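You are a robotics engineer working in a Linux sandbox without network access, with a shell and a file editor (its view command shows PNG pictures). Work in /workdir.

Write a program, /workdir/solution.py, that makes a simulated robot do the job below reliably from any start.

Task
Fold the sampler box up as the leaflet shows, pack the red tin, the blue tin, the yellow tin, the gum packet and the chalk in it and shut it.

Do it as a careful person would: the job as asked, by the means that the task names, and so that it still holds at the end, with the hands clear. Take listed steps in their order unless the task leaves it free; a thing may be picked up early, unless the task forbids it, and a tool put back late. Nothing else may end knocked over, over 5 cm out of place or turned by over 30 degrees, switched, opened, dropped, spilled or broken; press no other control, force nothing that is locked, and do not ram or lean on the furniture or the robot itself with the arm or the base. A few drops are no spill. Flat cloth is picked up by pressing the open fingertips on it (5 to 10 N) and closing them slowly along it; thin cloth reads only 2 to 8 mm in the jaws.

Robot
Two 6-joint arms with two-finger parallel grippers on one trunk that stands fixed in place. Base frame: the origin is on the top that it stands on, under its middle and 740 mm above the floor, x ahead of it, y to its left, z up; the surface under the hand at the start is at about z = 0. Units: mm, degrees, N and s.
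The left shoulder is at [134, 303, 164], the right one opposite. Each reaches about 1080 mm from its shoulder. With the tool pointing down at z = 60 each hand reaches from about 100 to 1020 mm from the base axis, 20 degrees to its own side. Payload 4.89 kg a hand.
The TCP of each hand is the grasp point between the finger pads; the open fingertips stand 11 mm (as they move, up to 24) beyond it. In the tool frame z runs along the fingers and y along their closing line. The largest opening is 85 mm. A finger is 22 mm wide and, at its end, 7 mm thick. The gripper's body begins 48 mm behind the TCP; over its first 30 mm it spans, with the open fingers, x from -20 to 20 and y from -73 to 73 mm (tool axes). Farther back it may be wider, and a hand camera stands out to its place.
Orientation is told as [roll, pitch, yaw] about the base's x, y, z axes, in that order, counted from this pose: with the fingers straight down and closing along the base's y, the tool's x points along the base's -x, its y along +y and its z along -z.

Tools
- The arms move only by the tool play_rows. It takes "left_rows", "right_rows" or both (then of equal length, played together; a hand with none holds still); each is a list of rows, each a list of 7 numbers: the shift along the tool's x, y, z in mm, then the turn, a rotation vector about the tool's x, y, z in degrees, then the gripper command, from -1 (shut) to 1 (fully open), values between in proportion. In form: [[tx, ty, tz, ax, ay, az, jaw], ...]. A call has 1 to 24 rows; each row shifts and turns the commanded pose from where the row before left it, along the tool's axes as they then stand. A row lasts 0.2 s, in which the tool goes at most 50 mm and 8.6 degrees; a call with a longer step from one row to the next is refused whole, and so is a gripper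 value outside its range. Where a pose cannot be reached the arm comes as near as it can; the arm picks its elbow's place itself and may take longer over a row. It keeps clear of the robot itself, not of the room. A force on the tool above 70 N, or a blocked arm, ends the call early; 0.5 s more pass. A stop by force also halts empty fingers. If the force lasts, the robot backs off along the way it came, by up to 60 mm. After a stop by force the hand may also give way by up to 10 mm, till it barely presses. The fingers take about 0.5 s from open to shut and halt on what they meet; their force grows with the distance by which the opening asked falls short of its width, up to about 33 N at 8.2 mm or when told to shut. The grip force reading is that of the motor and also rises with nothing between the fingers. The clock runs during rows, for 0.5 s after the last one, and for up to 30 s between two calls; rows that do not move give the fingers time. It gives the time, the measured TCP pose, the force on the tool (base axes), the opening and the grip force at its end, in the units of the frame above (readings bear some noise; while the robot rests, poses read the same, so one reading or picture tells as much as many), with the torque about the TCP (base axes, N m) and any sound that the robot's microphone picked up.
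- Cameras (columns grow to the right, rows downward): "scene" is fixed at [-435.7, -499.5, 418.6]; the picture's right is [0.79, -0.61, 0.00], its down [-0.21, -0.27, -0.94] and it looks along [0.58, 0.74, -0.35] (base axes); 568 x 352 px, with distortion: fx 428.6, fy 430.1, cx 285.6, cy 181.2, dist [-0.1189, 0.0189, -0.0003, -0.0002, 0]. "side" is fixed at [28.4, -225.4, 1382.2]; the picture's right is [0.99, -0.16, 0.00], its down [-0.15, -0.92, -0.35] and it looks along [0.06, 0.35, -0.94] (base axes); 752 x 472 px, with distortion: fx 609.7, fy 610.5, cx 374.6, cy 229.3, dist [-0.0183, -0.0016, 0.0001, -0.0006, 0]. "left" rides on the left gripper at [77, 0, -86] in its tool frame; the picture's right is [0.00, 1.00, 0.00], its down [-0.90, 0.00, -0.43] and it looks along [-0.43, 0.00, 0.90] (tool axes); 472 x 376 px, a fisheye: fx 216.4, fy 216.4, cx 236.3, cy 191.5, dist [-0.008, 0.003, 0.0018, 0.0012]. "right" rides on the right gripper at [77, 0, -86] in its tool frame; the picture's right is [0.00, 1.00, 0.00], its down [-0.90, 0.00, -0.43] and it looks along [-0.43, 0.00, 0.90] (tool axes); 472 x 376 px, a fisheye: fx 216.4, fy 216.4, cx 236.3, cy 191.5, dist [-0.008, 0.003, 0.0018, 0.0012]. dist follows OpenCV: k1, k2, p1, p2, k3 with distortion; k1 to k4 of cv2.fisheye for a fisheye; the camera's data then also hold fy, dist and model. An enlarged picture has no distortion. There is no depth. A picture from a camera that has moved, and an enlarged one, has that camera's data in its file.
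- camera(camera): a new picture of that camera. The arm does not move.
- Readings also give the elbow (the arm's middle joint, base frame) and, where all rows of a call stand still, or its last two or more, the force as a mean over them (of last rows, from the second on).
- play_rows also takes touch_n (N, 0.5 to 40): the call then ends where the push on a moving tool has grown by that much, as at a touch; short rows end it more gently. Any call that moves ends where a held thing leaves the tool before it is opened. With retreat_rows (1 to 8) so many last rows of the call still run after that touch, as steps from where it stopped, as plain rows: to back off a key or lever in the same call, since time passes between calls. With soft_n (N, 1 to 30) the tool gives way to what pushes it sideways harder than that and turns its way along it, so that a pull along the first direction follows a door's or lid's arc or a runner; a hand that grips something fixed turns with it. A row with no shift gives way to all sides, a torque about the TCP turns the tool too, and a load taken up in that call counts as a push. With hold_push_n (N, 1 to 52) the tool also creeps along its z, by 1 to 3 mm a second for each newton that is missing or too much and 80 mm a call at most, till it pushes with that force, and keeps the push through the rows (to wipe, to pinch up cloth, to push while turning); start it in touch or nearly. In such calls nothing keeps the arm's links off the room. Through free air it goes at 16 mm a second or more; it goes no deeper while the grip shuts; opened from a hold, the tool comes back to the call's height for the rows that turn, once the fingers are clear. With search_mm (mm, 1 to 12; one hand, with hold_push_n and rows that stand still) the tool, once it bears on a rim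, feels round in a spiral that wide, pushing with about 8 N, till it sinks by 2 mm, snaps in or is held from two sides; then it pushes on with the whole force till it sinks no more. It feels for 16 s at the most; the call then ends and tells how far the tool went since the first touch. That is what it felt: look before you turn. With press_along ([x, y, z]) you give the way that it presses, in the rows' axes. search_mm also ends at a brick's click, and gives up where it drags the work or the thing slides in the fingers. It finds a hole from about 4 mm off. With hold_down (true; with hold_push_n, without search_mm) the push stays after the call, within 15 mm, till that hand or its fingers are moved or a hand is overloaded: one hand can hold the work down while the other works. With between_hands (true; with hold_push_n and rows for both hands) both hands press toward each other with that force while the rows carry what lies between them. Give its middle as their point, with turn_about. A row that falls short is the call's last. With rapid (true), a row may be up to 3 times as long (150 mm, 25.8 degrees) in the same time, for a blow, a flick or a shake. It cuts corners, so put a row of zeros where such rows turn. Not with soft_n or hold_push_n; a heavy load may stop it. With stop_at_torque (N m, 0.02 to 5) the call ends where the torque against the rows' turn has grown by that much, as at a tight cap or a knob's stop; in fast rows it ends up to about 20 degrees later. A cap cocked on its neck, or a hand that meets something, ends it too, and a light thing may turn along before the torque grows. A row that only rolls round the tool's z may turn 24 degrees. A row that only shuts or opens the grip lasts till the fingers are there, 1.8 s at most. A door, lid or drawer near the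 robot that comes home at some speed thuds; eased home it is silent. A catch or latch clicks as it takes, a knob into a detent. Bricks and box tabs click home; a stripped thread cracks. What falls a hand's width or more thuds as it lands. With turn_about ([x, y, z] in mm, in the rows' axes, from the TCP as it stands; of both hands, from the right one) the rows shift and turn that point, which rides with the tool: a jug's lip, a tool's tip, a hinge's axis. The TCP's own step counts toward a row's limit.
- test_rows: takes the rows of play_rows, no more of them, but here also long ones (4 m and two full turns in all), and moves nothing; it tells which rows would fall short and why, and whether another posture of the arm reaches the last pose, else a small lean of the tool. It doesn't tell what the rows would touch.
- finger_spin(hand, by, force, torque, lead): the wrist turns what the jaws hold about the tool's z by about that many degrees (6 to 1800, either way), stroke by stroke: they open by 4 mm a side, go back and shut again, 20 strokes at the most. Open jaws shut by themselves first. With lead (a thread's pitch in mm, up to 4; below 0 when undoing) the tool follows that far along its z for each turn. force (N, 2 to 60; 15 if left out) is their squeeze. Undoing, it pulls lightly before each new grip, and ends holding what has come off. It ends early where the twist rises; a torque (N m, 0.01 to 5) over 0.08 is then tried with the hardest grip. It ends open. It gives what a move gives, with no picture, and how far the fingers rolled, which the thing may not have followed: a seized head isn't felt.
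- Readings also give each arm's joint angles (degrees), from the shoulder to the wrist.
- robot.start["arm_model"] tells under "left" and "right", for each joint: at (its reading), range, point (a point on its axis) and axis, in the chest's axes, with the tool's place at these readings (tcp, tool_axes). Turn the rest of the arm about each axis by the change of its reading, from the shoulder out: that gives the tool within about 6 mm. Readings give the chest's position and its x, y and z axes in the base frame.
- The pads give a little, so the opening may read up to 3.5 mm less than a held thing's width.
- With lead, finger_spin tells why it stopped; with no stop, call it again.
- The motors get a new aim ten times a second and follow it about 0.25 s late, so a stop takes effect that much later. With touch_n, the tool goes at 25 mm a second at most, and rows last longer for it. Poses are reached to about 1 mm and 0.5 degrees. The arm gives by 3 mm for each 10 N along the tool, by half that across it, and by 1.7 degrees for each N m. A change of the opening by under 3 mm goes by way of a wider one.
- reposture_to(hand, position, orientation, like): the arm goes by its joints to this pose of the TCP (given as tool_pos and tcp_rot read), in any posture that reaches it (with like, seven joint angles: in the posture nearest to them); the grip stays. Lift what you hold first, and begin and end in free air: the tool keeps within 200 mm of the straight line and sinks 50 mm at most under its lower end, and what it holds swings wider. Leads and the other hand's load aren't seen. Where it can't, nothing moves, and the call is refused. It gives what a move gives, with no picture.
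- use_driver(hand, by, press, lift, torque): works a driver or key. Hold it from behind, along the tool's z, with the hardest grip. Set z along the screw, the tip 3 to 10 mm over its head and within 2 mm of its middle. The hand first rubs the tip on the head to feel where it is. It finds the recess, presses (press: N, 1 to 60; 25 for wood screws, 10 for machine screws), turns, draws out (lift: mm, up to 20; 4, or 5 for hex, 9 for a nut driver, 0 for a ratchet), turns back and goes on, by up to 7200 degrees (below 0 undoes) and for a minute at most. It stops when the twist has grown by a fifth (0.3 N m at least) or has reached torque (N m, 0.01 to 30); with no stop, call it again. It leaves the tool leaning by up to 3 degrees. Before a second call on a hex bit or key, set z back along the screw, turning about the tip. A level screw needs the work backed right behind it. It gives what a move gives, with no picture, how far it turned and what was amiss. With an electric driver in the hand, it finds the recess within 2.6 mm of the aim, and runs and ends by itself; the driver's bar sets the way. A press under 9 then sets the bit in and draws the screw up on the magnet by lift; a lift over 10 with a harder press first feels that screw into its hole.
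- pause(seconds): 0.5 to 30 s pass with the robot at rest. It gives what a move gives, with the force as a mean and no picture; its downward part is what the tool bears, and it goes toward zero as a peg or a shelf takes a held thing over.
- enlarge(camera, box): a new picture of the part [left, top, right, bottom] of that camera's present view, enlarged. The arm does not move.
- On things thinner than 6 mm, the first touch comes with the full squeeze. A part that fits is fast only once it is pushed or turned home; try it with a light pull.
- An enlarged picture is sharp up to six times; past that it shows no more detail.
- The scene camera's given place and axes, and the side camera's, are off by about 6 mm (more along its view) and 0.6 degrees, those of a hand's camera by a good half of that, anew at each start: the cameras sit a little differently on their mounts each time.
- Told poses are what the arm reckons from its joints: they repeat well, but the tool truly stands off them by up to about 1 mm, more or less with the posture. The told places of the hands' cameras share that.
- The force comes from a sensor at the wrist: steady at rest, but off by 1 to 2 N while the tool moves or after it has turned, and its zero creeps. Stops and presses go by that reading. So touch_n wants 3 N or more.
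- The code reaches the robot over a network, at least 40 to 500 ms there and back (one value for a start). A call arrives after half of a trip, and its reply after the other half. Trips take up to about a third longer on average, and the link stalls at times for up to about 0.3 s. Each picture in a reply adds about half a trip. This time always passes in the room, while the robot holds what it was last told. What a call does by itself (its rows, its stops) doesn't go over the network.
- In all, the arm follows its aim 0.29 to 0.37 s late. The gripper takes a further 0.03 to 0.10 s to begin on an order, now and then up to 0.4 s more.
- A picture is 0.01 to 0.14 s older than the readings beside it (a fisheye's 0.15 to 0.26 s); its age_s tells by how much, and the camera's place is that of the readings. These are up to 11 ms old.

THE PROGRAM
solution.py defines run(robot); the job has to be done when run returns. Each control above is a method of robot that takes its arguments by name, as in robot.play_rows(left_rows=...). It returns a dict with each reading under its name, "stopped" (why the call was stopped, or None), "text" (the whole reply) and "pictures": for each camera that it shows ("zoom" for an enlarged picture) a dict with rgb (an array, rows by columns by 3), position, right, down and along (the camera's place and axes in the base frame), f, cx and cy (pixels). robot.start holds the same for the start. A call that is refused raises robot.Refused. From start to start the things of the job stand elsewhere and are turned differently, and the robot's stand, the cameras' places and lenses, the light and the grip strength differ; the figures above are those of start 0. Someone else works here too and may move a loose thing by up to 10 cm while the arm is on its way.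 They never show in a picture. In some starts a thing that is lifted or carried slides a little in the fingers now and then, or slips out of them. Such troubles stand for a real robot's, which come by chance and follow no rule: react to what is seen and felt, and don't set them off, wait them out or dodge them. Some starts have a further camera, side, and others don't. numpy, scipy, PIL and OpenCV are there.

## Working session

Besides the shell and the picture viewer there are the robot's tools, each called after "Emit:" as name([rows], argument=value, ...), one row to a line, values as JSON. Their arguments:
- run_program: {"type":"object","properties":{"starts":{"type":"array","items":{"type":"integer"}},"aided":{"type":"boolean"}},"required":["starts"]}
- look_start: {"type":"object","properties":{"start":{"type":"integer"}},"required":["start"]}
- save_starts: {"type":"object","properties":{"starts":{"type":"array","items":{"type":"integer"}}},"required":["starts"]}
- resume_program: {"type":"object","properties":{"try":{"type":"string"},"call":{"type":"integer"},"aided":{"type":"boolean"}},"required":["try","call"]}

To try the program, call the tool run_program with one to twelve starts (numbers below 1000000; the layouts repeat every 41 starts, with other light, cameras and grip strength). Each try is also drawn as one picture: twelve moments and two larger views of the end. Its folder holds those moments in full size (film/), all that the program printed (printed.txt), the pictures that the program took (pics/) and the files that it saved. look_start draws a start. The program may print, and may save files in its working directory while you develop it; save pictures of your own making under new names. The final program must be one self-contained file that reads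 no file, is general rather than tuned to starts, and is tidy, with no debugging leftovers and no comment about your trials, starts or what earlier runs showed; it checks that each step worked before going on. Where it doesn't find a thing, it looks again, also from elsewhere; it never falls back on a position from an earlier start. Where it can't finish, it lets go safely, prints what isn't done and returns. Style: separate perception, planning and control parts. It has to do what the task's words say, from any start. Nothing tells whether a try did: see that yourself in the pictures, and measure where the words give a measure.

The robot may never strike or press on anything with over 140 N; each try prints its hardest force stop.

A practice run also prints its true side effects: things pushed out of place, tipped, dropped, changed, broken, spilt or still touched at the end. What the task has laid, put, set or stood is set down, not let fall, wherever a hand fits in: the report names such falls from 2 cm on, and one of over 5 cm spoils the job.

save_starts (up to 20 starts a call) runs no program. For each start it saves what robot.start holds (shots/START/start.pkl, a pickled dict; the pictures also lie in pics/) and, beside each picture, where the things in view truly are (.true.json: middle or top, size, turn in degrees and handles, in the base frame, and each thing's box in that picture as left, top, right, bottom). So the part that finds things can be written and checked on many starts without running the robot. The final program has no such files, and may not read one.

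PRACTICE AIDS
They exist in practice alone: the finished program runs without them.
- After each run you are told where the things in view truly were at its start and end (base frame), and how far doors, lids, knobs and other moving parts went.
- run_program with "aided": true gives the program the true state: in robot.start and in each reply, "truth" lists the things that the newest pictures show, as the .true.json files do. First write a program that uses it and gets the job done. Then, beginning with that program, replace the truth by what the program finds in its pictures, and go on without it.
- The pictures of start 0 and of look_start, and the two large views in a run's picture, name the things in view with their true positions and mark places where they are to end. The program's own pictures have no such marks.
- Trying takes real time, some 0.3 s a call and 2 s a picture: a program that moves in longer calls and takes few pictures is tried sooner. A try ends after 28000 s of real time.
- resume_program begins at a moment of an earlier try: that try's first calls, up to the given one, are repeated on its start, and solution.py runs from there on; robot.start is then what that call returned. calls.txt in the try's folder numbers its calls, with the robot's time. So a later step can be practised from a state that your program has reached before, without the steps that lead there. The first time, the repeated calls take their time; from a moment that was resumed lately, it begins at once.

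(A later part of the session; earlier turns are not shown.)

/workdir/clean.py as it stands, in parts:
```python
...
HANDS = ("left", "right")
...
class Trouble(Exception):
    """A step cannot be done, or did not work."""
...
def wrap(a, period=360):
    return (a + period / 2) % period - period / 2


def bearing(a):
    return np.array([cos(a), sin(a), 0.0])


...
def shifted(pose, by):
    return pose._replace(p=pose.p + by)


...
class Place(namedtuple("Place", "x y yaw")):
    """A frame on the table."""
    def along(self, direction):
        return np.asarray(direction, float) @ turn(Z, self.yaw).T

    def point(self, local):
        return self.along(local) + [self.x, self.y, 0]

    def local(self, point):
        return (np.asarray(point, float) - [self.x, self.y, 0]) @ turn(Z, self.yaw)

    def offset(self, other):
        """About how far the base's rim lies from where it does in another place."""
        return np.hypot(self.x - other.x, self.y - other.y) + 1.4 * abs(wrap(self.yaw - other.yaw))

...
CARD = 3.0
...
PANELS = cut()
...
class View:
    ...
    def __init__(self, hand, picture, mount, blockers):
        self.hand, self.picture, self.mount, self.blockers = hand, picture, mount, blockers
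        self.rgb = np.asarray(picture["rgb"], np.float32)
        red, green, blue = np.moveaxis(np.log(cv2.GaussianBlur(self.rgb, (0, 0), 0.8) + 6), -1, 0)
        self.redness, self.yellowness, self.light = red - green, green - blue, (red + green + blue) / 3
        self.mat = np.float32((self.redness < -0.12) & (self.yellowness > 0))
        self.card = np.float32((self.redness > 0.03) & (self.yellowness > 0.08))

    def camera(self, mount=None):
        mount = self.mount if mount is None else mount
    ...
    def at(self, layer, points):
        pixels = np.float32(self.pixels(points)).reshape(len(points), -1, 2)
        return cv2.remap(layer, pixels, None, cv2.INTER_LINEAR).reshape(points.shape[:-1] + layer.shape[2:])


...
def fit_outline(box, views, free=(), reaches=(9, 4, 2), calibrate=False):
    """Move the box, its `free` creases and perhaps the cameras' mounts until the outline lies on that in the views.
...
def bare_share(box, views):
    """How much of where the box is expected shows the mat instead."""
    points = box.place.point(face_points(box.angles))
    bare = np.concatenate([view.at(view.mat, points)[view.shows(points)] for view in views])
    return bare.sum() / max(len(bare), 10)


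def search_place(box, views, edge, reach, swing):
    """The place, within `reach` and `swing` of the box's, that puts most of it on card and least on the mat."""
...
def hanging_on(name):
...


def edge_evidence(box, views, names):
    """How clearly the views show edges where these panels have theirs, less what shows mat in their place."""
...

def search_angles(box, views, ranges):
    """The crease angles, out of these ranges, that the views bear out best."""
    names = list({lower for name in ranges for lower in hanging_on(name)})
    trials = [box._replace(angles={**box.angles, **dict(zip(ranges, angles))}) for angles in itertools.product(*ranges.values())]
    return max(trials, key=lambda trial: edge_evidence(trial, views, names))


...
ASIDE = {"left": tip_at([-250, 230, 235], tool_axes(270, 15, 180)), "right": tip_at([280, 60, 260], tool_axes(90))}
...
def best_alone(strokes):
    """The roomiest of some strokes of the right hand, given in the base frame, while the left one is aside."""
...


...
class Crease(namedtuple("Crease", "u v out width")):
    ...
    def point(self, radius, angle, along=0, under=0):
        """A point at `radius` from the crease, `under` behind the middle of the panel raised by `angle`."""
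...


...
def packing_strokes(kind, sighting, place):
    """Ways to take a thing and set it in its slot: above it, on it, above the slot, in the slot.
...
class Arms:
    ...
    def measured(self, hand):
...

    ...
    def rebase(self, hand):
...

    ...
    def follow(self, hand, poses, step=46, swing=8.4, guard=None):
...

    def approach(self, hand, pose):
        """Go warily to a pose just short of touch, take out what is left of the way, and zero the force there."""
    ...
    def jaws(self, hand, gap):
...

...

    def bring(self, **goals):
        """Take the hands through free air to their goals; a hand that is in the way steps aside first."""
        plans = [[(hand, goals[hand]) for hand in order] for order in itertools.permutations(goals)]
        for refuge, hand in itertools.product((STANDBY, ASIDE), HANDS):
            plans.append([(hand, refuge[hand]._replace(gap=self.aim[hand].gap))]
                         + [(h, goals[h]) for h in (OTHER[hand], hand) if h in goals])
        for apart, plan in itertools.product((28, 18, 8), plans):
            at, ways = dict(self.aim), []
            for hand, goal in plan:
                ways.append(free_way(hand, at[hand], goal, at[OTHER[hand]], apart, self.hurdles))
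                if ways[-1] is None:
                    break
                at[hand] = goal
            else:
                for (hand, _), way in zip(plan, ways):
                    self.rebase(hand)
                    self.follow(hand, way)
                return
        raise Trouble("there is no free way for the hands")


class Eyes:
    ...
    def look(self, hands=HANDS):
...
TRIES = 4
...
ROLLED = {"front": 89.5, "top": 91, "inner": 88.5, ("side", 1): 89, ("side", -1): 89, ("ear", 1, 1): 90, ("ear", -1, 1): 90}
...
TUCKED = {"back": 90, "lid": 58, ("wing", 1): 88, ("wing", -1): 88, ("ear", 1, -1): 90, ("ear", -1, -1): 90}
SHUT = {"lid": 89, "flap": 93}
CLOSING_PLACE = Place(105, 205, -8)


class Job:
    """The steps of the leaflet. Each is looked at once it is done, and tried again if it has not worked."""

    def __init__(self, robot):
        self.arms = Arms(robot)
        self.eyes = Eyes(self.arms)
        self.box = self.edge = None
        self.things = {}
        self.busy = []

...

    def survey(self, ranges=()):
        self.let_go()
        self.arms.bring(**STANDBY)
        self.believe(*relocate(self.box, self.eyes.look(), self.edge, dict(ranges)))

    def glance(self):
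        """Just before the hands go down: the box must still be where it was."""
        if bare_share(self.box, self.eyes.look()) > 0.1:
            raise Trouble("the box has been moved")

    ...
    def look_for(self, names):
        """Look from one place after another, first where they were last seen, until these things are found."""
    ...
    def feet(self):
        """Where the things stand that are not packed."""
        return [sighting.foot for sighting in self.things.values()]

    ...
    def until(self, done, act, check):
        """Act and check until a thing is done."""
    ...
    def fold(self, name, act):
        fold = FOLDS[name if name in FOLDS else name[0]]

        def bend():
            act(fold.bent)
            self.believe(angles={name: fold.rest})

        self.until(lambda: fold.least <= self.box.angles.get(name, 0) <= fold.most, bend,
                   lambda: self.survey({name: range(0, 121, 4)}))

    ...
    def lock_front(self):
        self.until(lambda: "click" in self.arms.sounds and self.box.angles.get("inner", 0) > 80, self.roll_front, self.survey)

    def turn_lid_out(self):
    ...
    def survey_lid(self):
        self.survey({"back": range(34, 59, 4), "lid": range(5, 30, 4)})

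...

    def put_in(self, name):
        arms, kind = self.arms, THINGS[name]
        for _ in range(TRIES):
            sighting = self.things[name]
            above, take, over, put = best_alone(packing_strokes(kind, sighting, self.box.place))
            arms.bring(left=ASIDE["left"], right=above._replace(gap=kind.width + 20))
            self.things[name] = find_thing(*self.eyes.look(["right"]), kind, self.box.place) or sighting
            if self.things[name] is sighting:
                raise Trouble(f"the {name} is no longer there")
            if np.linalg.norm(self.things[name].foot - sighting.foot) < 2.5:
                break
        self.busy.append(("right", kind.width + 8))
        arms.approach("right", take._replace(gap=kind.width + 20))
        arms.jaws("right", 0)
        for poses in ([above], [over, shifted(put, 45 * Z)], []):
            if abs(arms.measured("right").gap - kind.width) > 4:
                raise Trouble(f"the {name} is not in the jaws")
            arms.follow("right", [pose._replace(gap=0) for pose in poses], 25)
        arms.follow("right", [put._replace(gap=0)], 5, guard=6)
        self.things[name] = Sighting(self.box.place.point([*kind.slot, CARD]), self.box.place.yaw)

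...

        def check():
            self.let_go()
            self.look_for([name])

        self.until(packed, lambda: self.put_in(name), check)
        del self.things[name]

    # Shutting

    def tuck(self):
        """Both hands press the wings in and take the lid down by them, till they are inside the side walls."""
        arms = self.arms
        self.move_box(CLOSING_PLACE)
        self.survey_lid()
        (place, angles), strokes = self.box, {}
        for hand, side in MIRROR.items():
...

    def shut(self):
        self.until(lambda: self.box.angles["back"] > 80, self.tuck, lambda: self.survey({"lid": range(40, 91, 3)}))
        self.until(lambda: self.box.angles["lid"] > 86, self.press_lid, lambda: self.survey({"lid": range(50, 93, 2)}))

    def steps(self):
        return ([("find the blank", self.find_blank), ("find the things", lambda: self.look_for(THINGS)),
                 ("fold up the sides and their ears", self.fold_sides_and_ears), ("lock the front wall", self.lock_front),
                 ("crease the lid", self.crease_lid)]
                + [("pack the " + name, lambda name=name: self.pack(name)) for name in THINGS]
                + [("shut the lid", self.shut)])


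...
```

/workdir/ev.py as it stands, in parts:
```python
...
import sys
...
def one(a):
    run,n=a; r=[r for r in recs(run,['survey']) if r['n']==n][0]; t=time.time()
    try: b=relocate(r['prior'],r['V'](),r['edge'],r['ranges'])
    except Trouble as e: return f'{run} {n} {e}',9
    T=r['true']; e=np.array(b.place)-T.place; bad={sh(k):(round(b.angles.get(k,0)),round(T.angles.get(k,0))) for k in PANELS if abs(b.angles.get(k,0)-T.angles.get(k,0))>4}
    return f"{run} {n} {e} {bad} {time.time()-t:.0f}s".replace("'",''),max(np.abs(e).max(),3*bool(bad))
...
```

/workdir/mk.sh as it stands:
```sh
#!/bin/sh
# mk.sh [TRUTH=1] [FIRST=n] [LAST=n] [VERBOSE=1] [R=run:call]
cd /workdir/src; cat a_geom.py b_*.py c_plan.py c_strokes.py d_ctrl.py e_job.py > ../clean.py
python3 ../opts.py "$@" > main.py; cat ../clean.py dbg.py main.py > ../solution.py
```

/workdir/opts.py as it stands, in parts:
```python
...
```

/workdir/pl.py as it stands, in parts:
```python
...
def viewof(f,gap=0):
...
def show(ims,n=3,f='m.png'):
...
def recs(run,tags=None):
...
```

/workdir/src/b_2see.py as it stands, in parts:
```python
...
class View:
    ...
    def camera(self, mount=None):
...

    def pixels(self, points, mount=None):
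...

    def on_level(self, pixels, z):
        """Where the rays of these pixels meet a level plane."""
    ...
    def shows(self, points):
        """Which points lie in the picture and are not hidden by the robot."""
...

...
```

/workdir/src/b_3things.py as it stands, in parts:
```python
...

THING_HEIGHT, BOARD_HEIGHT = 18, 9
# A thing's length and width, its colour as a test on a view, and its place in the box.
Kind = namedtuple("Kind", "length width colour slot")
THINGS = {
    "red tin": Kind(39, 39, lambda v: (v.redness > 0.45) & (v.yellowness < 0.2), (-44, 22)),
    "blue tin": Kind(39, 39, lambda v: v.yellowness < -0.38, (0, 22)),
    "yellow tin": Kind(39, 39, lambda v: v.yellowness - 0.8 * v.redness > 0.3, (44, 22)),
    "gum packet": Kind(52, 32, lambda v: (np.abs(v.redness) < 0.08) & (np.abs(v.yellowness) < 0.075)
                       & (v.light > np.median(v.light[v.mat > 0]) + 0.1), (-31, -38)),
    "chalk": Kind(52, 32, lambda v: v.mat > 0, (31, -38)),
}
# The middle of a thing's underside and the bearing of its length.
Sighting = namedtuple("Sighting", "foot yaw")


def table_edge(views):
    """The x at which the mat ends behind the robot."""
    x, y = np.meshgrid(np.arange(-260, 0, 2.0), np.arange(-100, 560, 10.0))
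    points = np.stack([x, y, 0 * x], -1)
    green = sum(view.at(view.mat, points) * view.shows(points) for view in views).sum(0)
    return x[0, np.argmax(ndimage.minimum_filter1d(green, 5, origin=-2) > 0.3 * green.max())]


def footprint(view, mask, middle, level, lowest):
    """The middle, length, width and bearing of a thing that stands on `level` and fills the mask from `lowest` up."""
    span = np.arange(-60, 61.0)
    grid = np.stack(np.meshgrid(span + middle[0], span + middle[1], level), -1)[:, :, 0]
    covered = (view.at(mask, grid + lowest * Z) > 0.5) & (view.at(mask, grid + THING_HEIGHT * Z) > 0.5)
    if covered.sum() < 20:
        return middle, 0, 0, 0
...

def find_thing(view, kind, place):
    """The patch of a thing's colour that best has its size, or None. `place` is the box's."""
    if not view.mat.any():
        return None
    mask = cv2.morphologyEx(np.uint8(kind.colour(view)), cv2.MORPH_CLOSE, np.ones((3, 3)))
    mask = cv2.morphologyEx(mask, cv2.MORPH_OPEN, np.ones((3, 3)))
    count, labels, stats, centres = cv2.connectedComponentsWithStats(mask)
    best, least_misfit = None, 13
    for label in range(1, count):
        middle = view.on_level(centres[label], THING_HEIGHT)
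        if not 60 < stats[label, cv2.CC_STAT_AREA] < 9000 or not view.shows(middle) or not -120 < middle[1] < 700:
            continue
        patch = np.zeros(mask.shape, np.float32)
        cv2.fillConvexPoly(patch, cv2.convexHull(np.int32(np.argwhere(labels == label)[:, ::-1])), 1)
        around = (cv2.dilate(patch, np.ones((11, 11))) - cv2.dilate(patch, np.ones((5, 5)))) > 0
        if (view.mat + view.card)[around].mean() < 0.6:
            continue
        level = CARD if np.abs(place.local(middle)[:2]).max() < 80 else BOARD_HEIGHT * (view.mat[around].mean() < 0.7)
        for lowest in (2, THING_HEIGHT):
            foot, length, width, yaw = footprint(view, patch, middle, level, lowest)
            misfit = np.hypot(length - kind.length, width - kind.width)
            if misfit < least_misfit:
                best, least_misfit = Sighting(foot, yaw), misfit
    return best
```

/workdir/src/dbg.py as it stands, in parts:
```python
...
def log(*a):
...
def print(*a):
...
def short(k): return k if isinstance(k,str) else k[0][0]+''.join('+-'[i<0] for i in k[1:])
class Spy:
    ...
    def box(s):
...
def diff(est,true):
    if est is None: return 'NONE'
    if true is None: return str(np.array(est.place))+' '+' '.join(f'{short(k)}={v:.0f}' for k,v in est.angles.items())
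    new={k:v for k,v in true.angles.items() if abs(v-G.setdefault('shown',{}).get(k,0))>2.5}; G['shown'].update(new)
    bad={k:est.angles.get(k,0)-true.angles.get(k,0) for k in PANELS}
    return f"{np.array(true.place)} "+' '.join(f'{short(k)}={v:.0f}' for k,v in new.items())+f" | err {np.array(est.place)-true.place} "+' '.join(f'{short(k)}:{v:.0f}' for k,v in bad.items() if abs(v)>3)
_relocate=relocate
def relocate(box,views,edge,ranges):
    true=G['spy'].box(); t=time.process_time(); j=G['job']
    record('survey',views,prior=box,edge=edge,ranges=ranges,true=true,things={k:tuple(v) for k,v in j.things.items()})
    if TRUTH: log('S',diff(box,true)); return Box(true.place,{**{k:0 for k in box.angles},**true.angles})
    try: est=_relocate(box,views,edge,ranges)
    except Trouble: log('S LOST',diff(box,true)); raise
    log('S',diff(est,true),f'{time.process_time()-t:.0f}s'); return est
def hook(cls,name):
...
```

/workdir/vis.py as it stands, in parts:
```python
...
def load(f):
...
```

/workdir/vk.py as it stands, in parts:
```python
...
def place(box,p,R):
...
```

View /workdir/m.png

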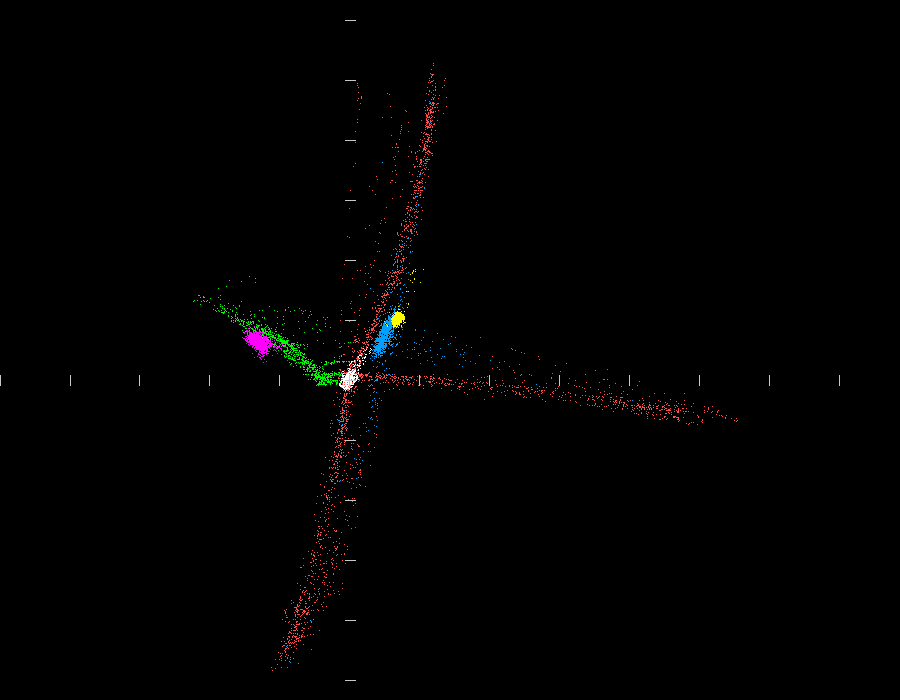

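```bash
cd /workdir && export OMP_NUM_THREADS=1 OPENBLAS_NUM_THREADS=1 && python3 - <<'E'
p='src/b_3things.py'; s=open(p).read()
a=s.index('THING_HEIGHT, BOARD'); b=s.index('# The middle of a thing')
s=s[:a]+'''THING_HEIGHT, BOARD_HEIGHT = 18, 9


def morphed(mask, operation, size):
    return cv2.morphologyEx(np.uint8(mask), operation, np.ones((size, size))) > 0


def white(view):
    mat_light = (view.light * view.mat).sum() / max(view.mat.sum(), 1)
    return (np.abs(view.redness) < 0.05) & (np.abs(view.yellowness) < 0.07) & (view.light > mat_light - 0.1)


def green(view):
    """What is green but is not the mat, which has one colour over wide stretches."""
    like_mat = cv2.blur(np.hypot(view.redness - MAT_REDNESS, view.yellowness - MAT_YELLOWNESS), (3, 3)) < 0.055
    mat = morphed(morphed(like_mat, cv2.MORPH_OPEN, 11), cv2.MORPH_DILATE, 5)
    return (view.redness < -0.045) & (view.yellowness > -0.04) & ~mat


# A thing's length and width, its colour as a test on a view, and its place in the box.
Kind = namedtuple("Kind", "length width colour slot")
THINGS = {
    "red tin": Kind(39, 39, lambda view: (view.redness > 0.4) & (view.yellowness < 0.17), (-44, 22)),
    "blue tin": Kind(39, 39, lambda view: view.yellowness - view.redness < -0.2, (0, 22)),
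    "yellow tin": Kind(39, 39, lambda view: view.yellowness - 0.8 * np.abs(view.redness) > 0.3, (44, 22)),
    "gum packet": Kind(52, 32, white, (-31, -38)),
    "chalk": Kind(52, 32, green, (31, -38)),
}
'''+s[b:]
a=s.index('def find_thing')
s=s[:a]+'''def patches(view, colour):
    """Convex patches of a colour, with the white print on them filled in."""
    coloured = morphed(morphed(colour(view), cv2.MORPH_CLOSE, 3), cv2.MORPH_OPEN, 3)
    labels, count = ndimage.label(morphed(coloured | morphed(white(view), cv2.MORPH_OPEN, 3), cv2.MORPH_CLOSE, 7))
    for label in 1 + np.flatnonzero(np.bincount(labels[coloured], minlength=count + 1)[1:] > 60):
        patch = np.zeros(coloured.shape, np.float32)
        cv2.fillConvexPoly(patch, cv2.convexHull(np.int32(np.argwhere(coloured & (labels == label))[:, ::-1])), 1)
        if coloured[patch > 0].mean() > (0.75 if colour is white else 0.4):
            yield patch


def find_thing(view, kind, place):
    """The patch of a thing's colour that best has its size, or None. `place` is the box's."""
    best, least_misfit = None, 11
    for patch in patches(view, kind.colour):
        middle = view.on_level(np.argwhere(patch).mean(0)[::-1], THING_HEIGHT)
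        sight = view.camera()[0] - middle
        around = morphed(patch, cv2.MORPH_DILATE, 11) & ~morphed(patch, cv2.MORPH_DILATE, 5)
        if not view.shows(middle) or np.hypot(*sight[:2]) > 1.2 * sight[2] or (view.mat + view.card)[around].mean() < 0.6:
            continue
        level = CARD if np.abs(place.local(middle)[:2]).max() < 80 else BOARD_HEIGHT * (view.mat[around].mean() < 0.7)
        for lowest in (2, THING_HEIGHT):
            foot, length, width, yaw = footprint(view, patch, middle, level, lowest)
            misfit = np.hypot(length - kind.length, width - kind.width)
            if misfit < least_misfit and foot[1] > -120:
                best, least_misfit = Sighting(foot, yaw), misfit
    return best


'''
open(p,'w').write(s)
E
python3 ev2.py | head -1
cat > ev3.py <<'E'
exec(open('/workdir/pl.py').read())
import sys
E=[]
for a in sys.argv[1:]:
  run=tuple(map(int,a.split('/')))
  for r in recs(run,['thing']):
    v,=r['V'](); s=find_thing(v,THINGS[r['name']],Place(*r['place'])); t=r['item']
    if s and t:
        e=np.r_[s.foot-t[0],wrap(s.yaw-t[1],180)*('tin' not in r['name'])]; E.append(e)
        if np.abs(e).max()>2.5: print(run,r['n'],r['name'],e)
    elif s or t: print(run,r['n'],r['name'],'found' if s else 'MISSED',(s or t)[0],v.shows((s or t)[0]))
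print(len(E),np.std(E,0))
E
python3 ev3.py 35/1 38/2 38/7 38/28
```

```text
147 [(0, 'l', 'red'), (8, 'l', 'blu', 'WRONG'), (9, 'l', 'cha', 'WRONG'), (11, 'l', 'blu', 'WRONG'), (12, 'l', 'yel', 'WRONG'), (12, 'l', 'gum', 'WRONG'), (12, 'r', 'blu', 'WRONG'), (12, 'r', 'cha'), (14, 'l', 'gum', 'WRONG'), (16, 'l', 'blu', 'WRONG'), (17, 'l', 'blu', 'WRONG'), (20, 'r', 'red', 'WRONG'), (23, 'l', 'blu', 'WRONG'), (25, 'r', 'blu', 'WRONG'), (27, 'l', 'blu', 'WRONG'), (31, 'r', 'red', 'WRONG'), (34, 'l', 'cha', 'WRONG'), (35, 'l', 'cha', 'WRONG'), (35, 'r', 'cha')]
(35, 1) 41 blue tin [  6.2 -69.4   0.   -0. ]
(35, 1) 41 gum packet [-1.4 -4.3  0.   1.1]
(35, 1) 41 chalk MISSED [263. 457.   9.] True
(38, 2) 37 blue tin [  8.8 -68.2   0.    0. ]
(38, 2) 37 chalk MISSED [290. 392.   9.] True
(38, 7) 41 red tin MISSED [359. 404.   9.] True
(38, 7) 41 blue tin MISSED [354. 334.   9.] True
(38, 7) 41 chalk [ 0.7 -0.2  0.   2.8]
(38, 28) 41 red tin MISSED [295. 479.   9.] True
(38, 28) 41 blue tin MISSED [288. 409.   9.] True
(38, 28) 41 gum packet [-1.   3.6  0.   0.8]
14 [ 2.9 24.   0.   0.9]
```

```bash
cd /workdir && export OMP_NUM_THREADS=1 OPENBLAS_NUM_THREADS=1 && sed -i 's/lambda view: view.yellowness - view.redness < -0.2/lambda view: view.yellowness + view.redness < -0.33/' src/b_3things.py && python3 ev2.py | head -1; cat > t.py <<'E'
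exec(open('/workdir/pl.py').read())
ims=[]
COL={'red tin':(255,0,0),'blue tin':(0,0,255),'yellow tin':(255,255,0),'gum packet':(255,255,255),'chalk':(0,160,0)}
V=[[r for r in recs(run,['thing']) if r['n']==n][0]['V']()[0] for run,n in(((35,1),41),((38,28),41))]+[viewof(glob.glob(f'shots/{n}/pics/*{h}.png')[0],85) for n,h in((12,'right'),(35,'left'))]
for v in V:
    im=np.uint8(v.rgb).copy(); m=im*0
    for k,kind in THINGS.items():
        m[kind.colour(v)]=COL[k]
        s=find_thing(v,kind,Place(0,200,0))
        if s: cv2.circle(im,tuple(int(x) for x in v.pixels(s.foot+18*Z)),14,COL[k],1)
    ims+=[im,m]
show(ims,4)
E
python3 t.py
```

```text
149 [(0, 'l', 'red'), (6, 'l', 'blu', 'WRONG'), (8, 'r', 'blu', 'WRONG'), (9, 'l', 'cha', 'WRONG'), (12, 'l', 'yel', 'WRONG'), (12, 'l', 'gum', 'WRONG'), (12, 'r', 'cha'), (14, 'l', 'gum', 'WRONG'), (16, 'r', 'blu', 'WRONG'), (20, 'r', 'red', 'WRONG'), (31, 'r', 'red', 'WRONG'), (34, 'l', 'cha', 'WRONG'), (35, 'l', 'cha', 'WRONG'), (35, 'r', 'cha')]
```

View /workdir/m.png

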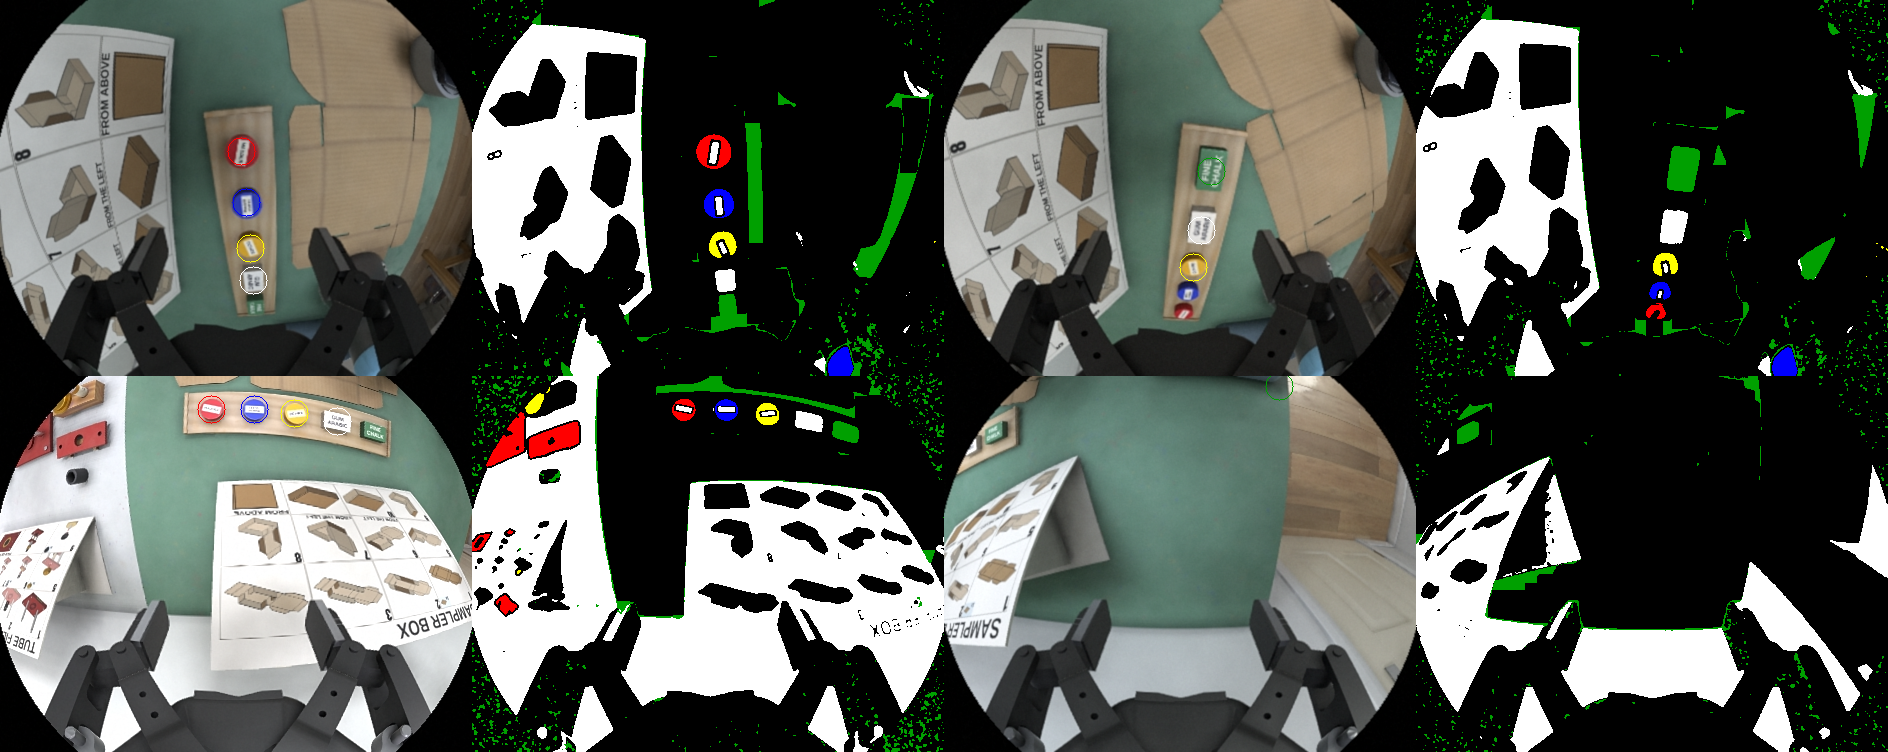

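```bash
cd /workdir && export OMP_NUM_THREADS=1 OPENBLAS_NUM_THREADS=1 && cat > ev2.py <<'E'
exec(open('/workdir/pl.py').read())
import json
miss=[]; N=0; E={k:[] for k in THINGS}
for n in range(40):
  T={}
  for f in glob.glob(f'shots/{n}/pics/*.true.json'):
    for t in json.load(open(f))['things']:
      if t['name'] in('tin','chalk','gum packet'): T[tuple(t['centre'])]=t
  c=[np.array(k) for k,t in T.items() if t['name']=='chalk']
  if len(T)!=5: print('skip',n); continue
  T=dict(zip(THINGS,sorted(T.values(),key=lambda t:-np.linalg.norm(t['centre']-c[0]))))
  for h in HANDS:
    v=viewof(glob.glob(f'shots/{n}/pics/*{h}.png')[0],85)
    for k,kind in THINGS.items():
        s=find_thing(v,kind,Place(0,200,0)); c=np.array(T[k]['centre']); d=c-v.camera()[0]
        if s:
            P=s.foot+18*Z+Place(0,0,s.yaw).along(np.random.uniform(-1,1,(300,3))*[16,9,0]); hp=v.at(v.light-cv2.blur(v.light,(7,7)),P).std()
        if s and np.hypot(*(s.foot-c)[:2])>15: miss.append((n,h[0],k[:3],'WRONG',(s.foot-c).round().tolist(),round(float(hp),3)))
        elif s: E[k].append([*(s.foot-c)[:2],hp*100])
        if np.hypot(*d[:2])>.8*-d[2] or not v.shows(c+np.array([35*bearing(a) for a in range(0,360,20)])).all(): continue
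        N+=1
        if not s: miss.append((n,h[0],k[:3]))
print(N,*miss,sep='\n')
for k,e in E.items(): e=np.array(e); print(k,len(e),e.mean(0),e.std(0),e.min(0))
E
python3 ev2.py
```

```text
149
(0, 'l', 'red')
(6, 'l', 'blu', 'WRONG', [7.0, 14.0, -9.0], 0.187)
(8, 'r', 'blu', 'WRONG', [-5.0, -15.0, -9.0], 0.188)
(9, 'l', 'cha', 'WRONG', [-68.0, 694.0, -9.0], 0.032)
(12, 'l', 'yel', 'WRONG', [-2.0, -18.0, -9.0], 0.076)
(12, 'l', 'gum', 'WRONG', [-1.0, -16.0, -9.0], 0.097)
(12, 'r', 'cha')
(14, 'l', 'gum', 'WRONG', [-3.0, -16.0, -9.0], 0.098)
(16, 'r', 'blu', 'WRONG', [2.0, -19.0, -9.0], 0.196)
(20, 'r', 'red', 'WRONG', [2.0, -16.0, -9.0], 0.143)
(31, 'r', 'red', 'WRONG', [-7.0, 14.0, -9.0], 0.154)
(34, 'l', 'cha', 'WRONG', [-58.0, 227.0, -9.0], 0.03)
(35, 'l', 'cha', 'WRONG', [-27.0, 497.0, -9.0], 0.018)
(35, 'r', 'cha')
red tin 43 [ 0.  -0.2 13.6] [3.5 5.  2.7] [-6.1 -7.7  8. ]
blue tin 50 [ 0.1 -0.8 13.1] [3.7 6.8 3.5] [ -7.6 -12.9   7.4]
yellow tin 50 [-0.   0.2  8.3] [3.6 5.9 1.7] [ -6.8 -11.5   4.4]
gum packet 52 [-0.8  0.5  9.2] [3.9 5.2 2.5] [ -8.2 -11.2   1.1]
chalk 42 [ 0.  -0.2  8.5] [4.1 4.6 3.4] [ -7.8 -14.5   2.5]
```

```bash
cd /workdir && export OMP_NUM_THREADS=1 OPENBLAS_NUM_THREADS=1 && python3 - <<'E'
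def sub(p,*pairs):
    s=open(p).read()
    for a,b in pairs:
        assert s.count(a)==1,(p,a,s.count(a)); s=s.replace(a,b)
    open(p,'w').write(s)
open('ed.py','w').write('''def sub(p,*pairs):
    p='/workdir/src/'+p+'.py'; s=open(p).read()
    for a,b in pairs:
        assert s.count(a)==1,(p,a,s.count(a)); s=s.replace(a,b)
    open(p,'w').write(s)
def between(p,a,b,new):
    p='/workdir/src/'+p+'.py'; s=open(p).read(); assert s.count(a)==1,(a,s.count(a)); i=s.index(a); j=s.index(b,i+1) if b else len(s)
    open(p,'w').write(s[:i]+new+s[j:])
''')
exec(open('ed.py').read())
sub('b_2see',('''        self.card = np.float32((self.redness > 0.03) & (self.yellowness > 0.08))
''','''        self.card = np.float32((self.redness > 0.03) & (self.yellowness > 0.08))
        self.light -= (self.light * self.mat).sum() / max(self.mat.sum(), 1)
'''))
sub('b_3things',('''    mat_light = (view.light * view.mat).sum() / max(view.mat.sum(), 1)
''',''),('view.light > mat_light - 0.1','view.light > -0.1'),
('''        if coloured[patch > 0].mean() > (0.75 if colour is white else 0.4):
''','''        core = morphed(patch, cv2.MORPH_ERODE, 5)
        dull = not core.any() or (grain[core].std() < 0.04 and view.light[core].mean() < 0.2)
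        if coloured[patch > 0].mean() > (0.75 if colour is white else 0.4) and not (colour is green and dull):
'''),
('''    for label in 1 + np''','''    grain = view.light - cv2.blur(view.light, (9, 9))
    for label in 1 + np'''))
between('b_2see','def search_angles',None,'''def search_angles(box, views, trials):
    """The crease angles, out of these trials, that the views bear out best."""
    names = list({lower for trial in trials for name in trial for lower in hanging_on(name)})
    return max((box._replace(angles={**box.angles, **trial}) for trial in trials),
               key=lambda trial: edge_evidence(trial, views, names))


def relocate(box, views, edge, trials):
    """Bring what is believed of the box up to date. `trials` holds angles to try for the creases in doubt."""
    def refined(guess):
        guess = fit_outline(guess, views, reaches=(14, 7, 3))[0]
        guess = search_angles(guess, views, trials) if trials else guess
        return fit_outline(guess, views, guess.angles, reaches=(4, 2))

    found, marks = refined(box)
    if marks < 60 or bare_share(found, views) > 0.06 or found.place.offset(box.place) > 12:
        found, marks = max((found, marks), refined(search_place(box, views, edge, 130, 44)), key=lambda fit: fit[1])
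    if marks < 25:
        raise Trouble("the box is not to be seen")
    return found


def has_moved(box, views):
    found, marks = fit_outline(box, views, reaches=(9, 4))
    return found.place.offset(box.place) > 8 or marks < 12 or bare_share(box, views) > 0.12


''')
sub('d_ctrl',('''    def bring(self''','''    def lower(self, hand, pose):
        """Lower what the hand holds until it stands. Tells how far above the pose that was."""
        try:
            self.follow(hand, [shifted(pose, -Z)], 4, guard=5)
        except Trouble:
            self.rebase(hand)
        return self.measured(hand).p[2] - pose.p[2]

    def bring(self'''))
sub('e_job',('''CLOSING_PLACE = Place(105, 205, -8)

''','''CLOSING_PLACE = Place(105, 205, -8)


def every(ranges):
    """All combinations of these ranges of crease angles."""
    return [dict(zip(ranges, angles)) for angles in itertools.product(*ranges.values())]

'''),
('self.box = self.edge = None','self.box = self.edge = self.doubted = None'),
('''    def survey(self, ranges=()):''','''    def survey(self, trials=()):'''),('dict(ranges)))','trials))'),
('''        """Just before the hands go down: the box must still be where it was."""
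        if bare_share(self.box, self.eyes.look()) > 0.1:
''','''        """Just before the hands go down the box must still be in its place. A survey overrules a glance."""
        confirmed = self.doubted and self.doubted.offset(self.box.place) < 3
        if not confirmed and has_moved(self.box, self.eyes.look()):
            self.doubted = self.box.place
'''),
('''        return [sighting.foot for sighting in self.things.values()]''','''        return [sighting.foot for sighting in self.things.values() if sighting.foot[2] != CARD]'''),
('''lambda: self.survey({name: range(0, 121, 4)}))''','''lambda: self.survey(every({name: range(-88 * (name[0] == "ear"), 121, 4)})))'''),
('''        self.until(lambda: "click" in self.arms.sounds and self.box.angles.get("inner", 0) > 80, self.roll_front, self.survey)
''','''        sprung = [{"front": front, "top": top, "inner": 1.2 * top} for front in range(0, 61, 4) for top in (0, 20, 50)]
        self.until(lambda: "click" in self.arms.sounds and self.box.angles.get("inner", 0) > 80, self.roll_front,
                   lambda: self.survey([ROLLED] + sprung))
'''),
('''self.survey({"back": range(34, 59, 4), "lid": range(5, 30, 4)})''','''self.survey(every({"back": range(34, 59, 4), "lid": range(5, 30, 4)}) + every({"back": range(0, 33, 4), "lid": [0]}))'''),
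('''lambda: self.survey({"lid": range(40, 91, 3)}))''','''lambda: self.survey(tucked + sprung))'''),
('''lambda: self.survey({"lid": range(50, 93, 2)}))''','''lambda: self.survey(tucked))'''),
('''    def shut(self):
''','''    def shut(self):
        tucked = [{**TUCKED, "lid": lid} for lid in range(40, 93, 2)]
        sprung = every({"back": range(40, 61, 4), "lid": range(12, 41, 4), ("wing", 1): [54], ("wing", -1): [54]})
'''),
('''                + [("shut the lid", self.shut)])''','''                + [("check the packing", self.check_packing), ("shut the lid", self.shut)])'''))
between('e_job','    def put_in','    # Shutting','''    def hover_over(self, name):
        """Bring the open jaws over a thing, with a fresh look at it from there. Gives the stroke that packs it."""
        kind = THINGS[name]
        for _ in range(TRIES):
            stroke = best_alone(packing_strokes(kind, self.things[name], self.box.place))
            self.arms.bring(left=ASIDE["left"], right=stroke[0]._replace(gap=kind.width + 20))
            sighting = find_thing(*self.eyes.look(["right"]), kind, self.box.place)
            if sighting is None:
                raise Trouble(f"the {name} is no longer there")
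            moved, self.things[name] = np.linalg.norm(sighting.foot - self.things[name].foot), sighting
            if moved < 2.5:
                break
        return stroke

    def put_in(self, name):
        arms, kind = self.arms, THINGS[name]
        above, take, over, put = (pose._replace(gap=0) for pose in self.hover_over(name))
        self.busy.append(("right", kind.width + 8))
        arms.approach("right", take._replace(gap=kind.width + 20))
        arms.jaws("right", 0)
        for pose in (take, above, over):
            arms.follow("right", [pose], 25)
            if abs(arms.measured("right").gap - kind.width) > 5:
                raise Trouble(f"the {name} is not in the jaws")
        if arms.lower("right", put) > 8:
            arms.follow("right", [over, above], 25)
            arms.lower("right", take)
            raise Trouble(f"the {name} did not go down into its place")
        self.things[name] = Sighting(self.box.place.point([*kind.slot, CARD]), self.box.place.yaw)

    def pack(self, name):
        def packed():
            return np.linalg.norm(self.box.place.local(self.things[name].foot)[:2] - THINGS[name].slot) < 9

        def check():
            self.survey()
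            self.look_for([name])

        self.until(packed, lambda: self.put_in(name), check)

    def check_packing(self):
        self.look_for(THINGS)
        for name in THINGS:
            self.pack(name)

''')
sub('dbg',("    log('S',diff(est,true),f'{time.process_time()-t:.0f}s'); return est","    REC[-1]['est']=(tuple(est.place),est.angles); log('S',diff(est,true),f'{time.process_time()-t:.0f}s'); return est"),
("""    new={k:v for k,v in true.angles.items() if abs(v-G.setdefault('shown',{}).get(k,0))>2.5}; G['shown'].update(new)
    bad={k:est.angles.get(k,0)-true.angles.get(k,0) for k in PANELS}
""","""    new={k:v for k,v in true.angles.items() if abs(v-G.setdefault('shown',{}).get(k,0))>2.5}; G['shown'].update(new)
    bad={k:est.angles.get(k,0)-true.angles.get(k,0) for k in PANELS if k in G['spy'].T}
"""),
("    if true is None: return str(np.array(est.place))+' '+' '.join(f'{short(k)}={v:.0f}' for k,v in est.angles.items())\n","    if true is None: return diff(est,est).split('|')[0]\n"))
E
./mk.sh && python3 -m pyflakes clean.py 2>/dev/null; cat dry.py; python3 ev2.py | grep -v "WRONG.*0.[01][0-9]*)$"; python3 ev3.py 35/1 38/2 38/7 38/28
```

```text
import sys,pickle,json,glob
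exec(compile(open('solution.py').read(),'solution.py','exec'))
class Mock:
    class Refused(Exception): pass
    def __init__(s,n):
        s.start=pickle.load(open(f'shots/{n}/start.pkl','rb')); s.start['truth']=sum((json.load(open(f))['things'] for f in glob.glob(f'shots/{n}/pics/*.true.json')),[])
        s.d=dict(s.start); s.n=0; s.rows=0
    def play_rows(s,**kw):
        d=s.d; w=(99,); s.n+=1
        for i in range(len(kw.get('left_rows') or kw.get('right_rows'))):
            C={}; s.rows+=1
            for h in HANDS:
                p=np.array(d[h+'_tool_pos']);R=Rotation.from_euler('xyz',d[h+'_tcp_rot'],degrees=True).as_matrix()@FINGERS_DOWN
                if h+'_rows' in kw:
                    r=kw[h+'_rows'][i]; assert np.linalg.norm(r[:3])<=50 and np.linalg.norm(r[3:6])<=8.6
                    p=p+R@r[:3]; R=R@Rotation.from_rotvec(r[3:6],degrees=True).as_matrix(); d[h+'_finger_gap']=(r[6]+1)*42.5
                    if d[h+'_finger_gap']<1 and h=='right': d[h+'_finger_gap']=G.get('w',0)
                d[h+'_tool_pos']=p; d[h+'_tcp_rot']=Rotation.from_matrix(R@FINGERS_DOWN).as_euler('xyz',degrees=True)
                m,C[h]=leeway(h,joints(h,Pose(p,R,0)),d[h+'_finger_gap']); w=min(w,(round(m),h))
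            w=min(w,(round(between_arms(*C.values())),'both'))
        if w[0]<13: log('TIGHT',w,[f.name for f in traceback.extract_stack() if f.name in vars(Job) and f.name not in('until','fold')][-2:])
        d['text']='';d['stopped']=None; return dict(d)
    def __getattr__(s,k): return lambda **kw: dict(s.d)
def fb(s):
    s.box=G['spy'].box(); s.edge=-52 if n in(7,11,16,21,29,30) else -150 if n==37 else -100; s.arms.bring(**STANDBY)
    for hand in HANDS:
        V=viewpoints(hand,s.box.place.point([0,0,0]))
        if len(V)<3: log('viewpoints',hand,len(V))
        for pose in V: s.arms.bring(**{**ASIDE,hand:pose})
def lf(s,names):
    if names is THINGS:
        I=list({tuple(t['centre']):t for t in m.start['truth'] if t['name'] in('tin','chalk','gum packet')}.values())
        for k in THINGS:
            t=([t for t in I if t['name'] in k] or [dict(centre=[310,250],yaw=90)])[0]; I=[x for x in I if x is not t]; s.things[k]=Sighting(np.array([*t['centre'][:2],9.]),t['yaw'])
        for p in lookouts([],s.box.place): s.arms.bring(right=p)
    else: s.arms.bring(right=next(lookouts([s.things[names[0]].foot],s.box.place)))
Job.find_blank=fb; Job.look_for=lf; Job.glance=lambda s:None; Eyes.look=lambda s,*a:[None]; relocate=lambda b,*a:b
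find_thing=lambda v,kind,p:Sighting(*[G['job'].things[k] for k in THINGS if THINGS[k] is kind][0])
def pr(s,*a): s.sounds='click'; return True
Arms.press=pr
for nm,w in(('carry',lambda *a:5),('put_in',lambda k:THINGS[k].width),('let_go',lambda:0)):
    hook(Job,nm)(lambda old,s,*a,w=w:(G.update(w=w(*a)),old(s,*a)))
_log=log; log=lambda *a:None if a[0]=='STEP' or a[0]=='PRINT' else _log(*a)
for n in map(int,sys.argv[1:]):
    m=Mock(n); G['spy']=Spy(m); t=time.time()
    if G['spy'].place is None: continue
    _run(G['spy']); builtins.print('== start',n,'calls',m.n,'rows',m.rows,'cpu %.0f'%(time.time()-t))
149
(0, 'l', 'red')
(12, 'r', 'cha')
(16, 'r', 'blu', 'WRONG', [2.0, -19.0, -9.0], 0.203)
(35, 'r', 'cha')
red tin 43 [ 0.  -0.2 13.6] [3.5 5.  2.6] [-6.1 -7.7  7.8]
blue tin 50 [ 0.1 -0.8 13.2] [3.7 6.8 3.5] [ -7.6 -12.9   7.2]
yellow tin 50 [-0.   0.2  8.3] [3.6 5.9 1.6] [ -6.8 -11.5   4.6]
gum packet 52 [-0.8  0.5  9.2] [3.9 5.2 2.5] [ -8.2 -11.2   1.1]
chalk 42 [ 0.  -0.2  8.5] [4.1 4.6 3.5] [ -7.8 -14.5   2.3]
(35, 1) 41 blue tin [-1.3 -5.2  0.  -0. ]
(35, 1) 41 gum packet [-1.4 -4.3  0.   1.1]
(35, 1) 41 chalk MISSED [263. 457.   9.] True
(38, 2) 37 chalk MISSED [290. 392.   9.] True
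(38, 7) 41 red tin MISSED [359. 404.   9.] True
(38, 7) 41 blue tin [-1.  -9.5  0.   0. ]
(38, 7) 41 chalk [ 0.7 -0.2  0.   2.8]
(38, 28) 41 red tin MISSED [295. 479.   9.] True
(38, 28) 41 blue tin MISSED [288. 409.   9.] True
(38, 28) 41 gum packet [-1.   3.6  0.   0.8]
15 [0.7 2.9 0.  0.9]
```

```bash
cd /workdir && export OMP_NUM_THREADS=1 OPENBLAS_NUM_THREADS=1 && sed -i 's/    if names is THINGS:/    if not s.things:/; s/s.things\[names\[0\]\]/s.things[list(names)[0]]/' dry.py && (python3 dry.py 2 8 > d1.txt 2>&1 &) ; sed -i "s/r\['edge'\],r\['ranges'\])/r['edge'],[dict(zip(R,a)) for a in itertools.product(*R.values())] if isinstance(R:=r['ranges'],dict) and R else R)/" ev.py; python3 ev.py 38/2 38/7; cat d1.txt
```

```text
35 surveys; median 0.8316527092989929
(38, 2) 337 [ 1.  -0.9  0.2] {e+-: (80, 84)} 3s
(38, 2) 384 [ 0.1 -1.8 -0. ] {s+: (90, 80), s-: (87, 80)} 1s
(38, 2) 559 [ 0.1 -0.6  0.1] {flap: (32, 37)} 4s
(38, 2) 621 [-15.4   0.1   0.8] {back: (51, 0), lid: (11, 17)} 6s
(38, 7) 370 the box is not to be seen
(38, 7) 380 [1.1 0.6 0.5] {front: (89, 53), top: (70, 50), inner: (104, 61), e-+: (90, 85)} 3s
82    room right 13
248    room left 14
252 TIGHT (-23, 'left') ['crease_lid', 'raise_lid']
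253 TIGHT (-14, 'left') ['crease_lid', 'raise_lid']
== start 2 calls 336 rows 2386 cpu 22
84    room right 17
86 TIGHT (-4, 'both') ['move_box', 'carry']
88 TIGHT (-4, 'both') ['move_box', 'carry']
89 TIGHT (5, 'both') ['move_box', 'carry']
250    room left 14
254 TIGHT (-23, 'left') ['crease_lid', 'raise_lid']
255 TIGHT (-14, 'left') ['crease_lid', 'raise_lid']
== start 8 calls 338 rows 2397 cpu 23
```

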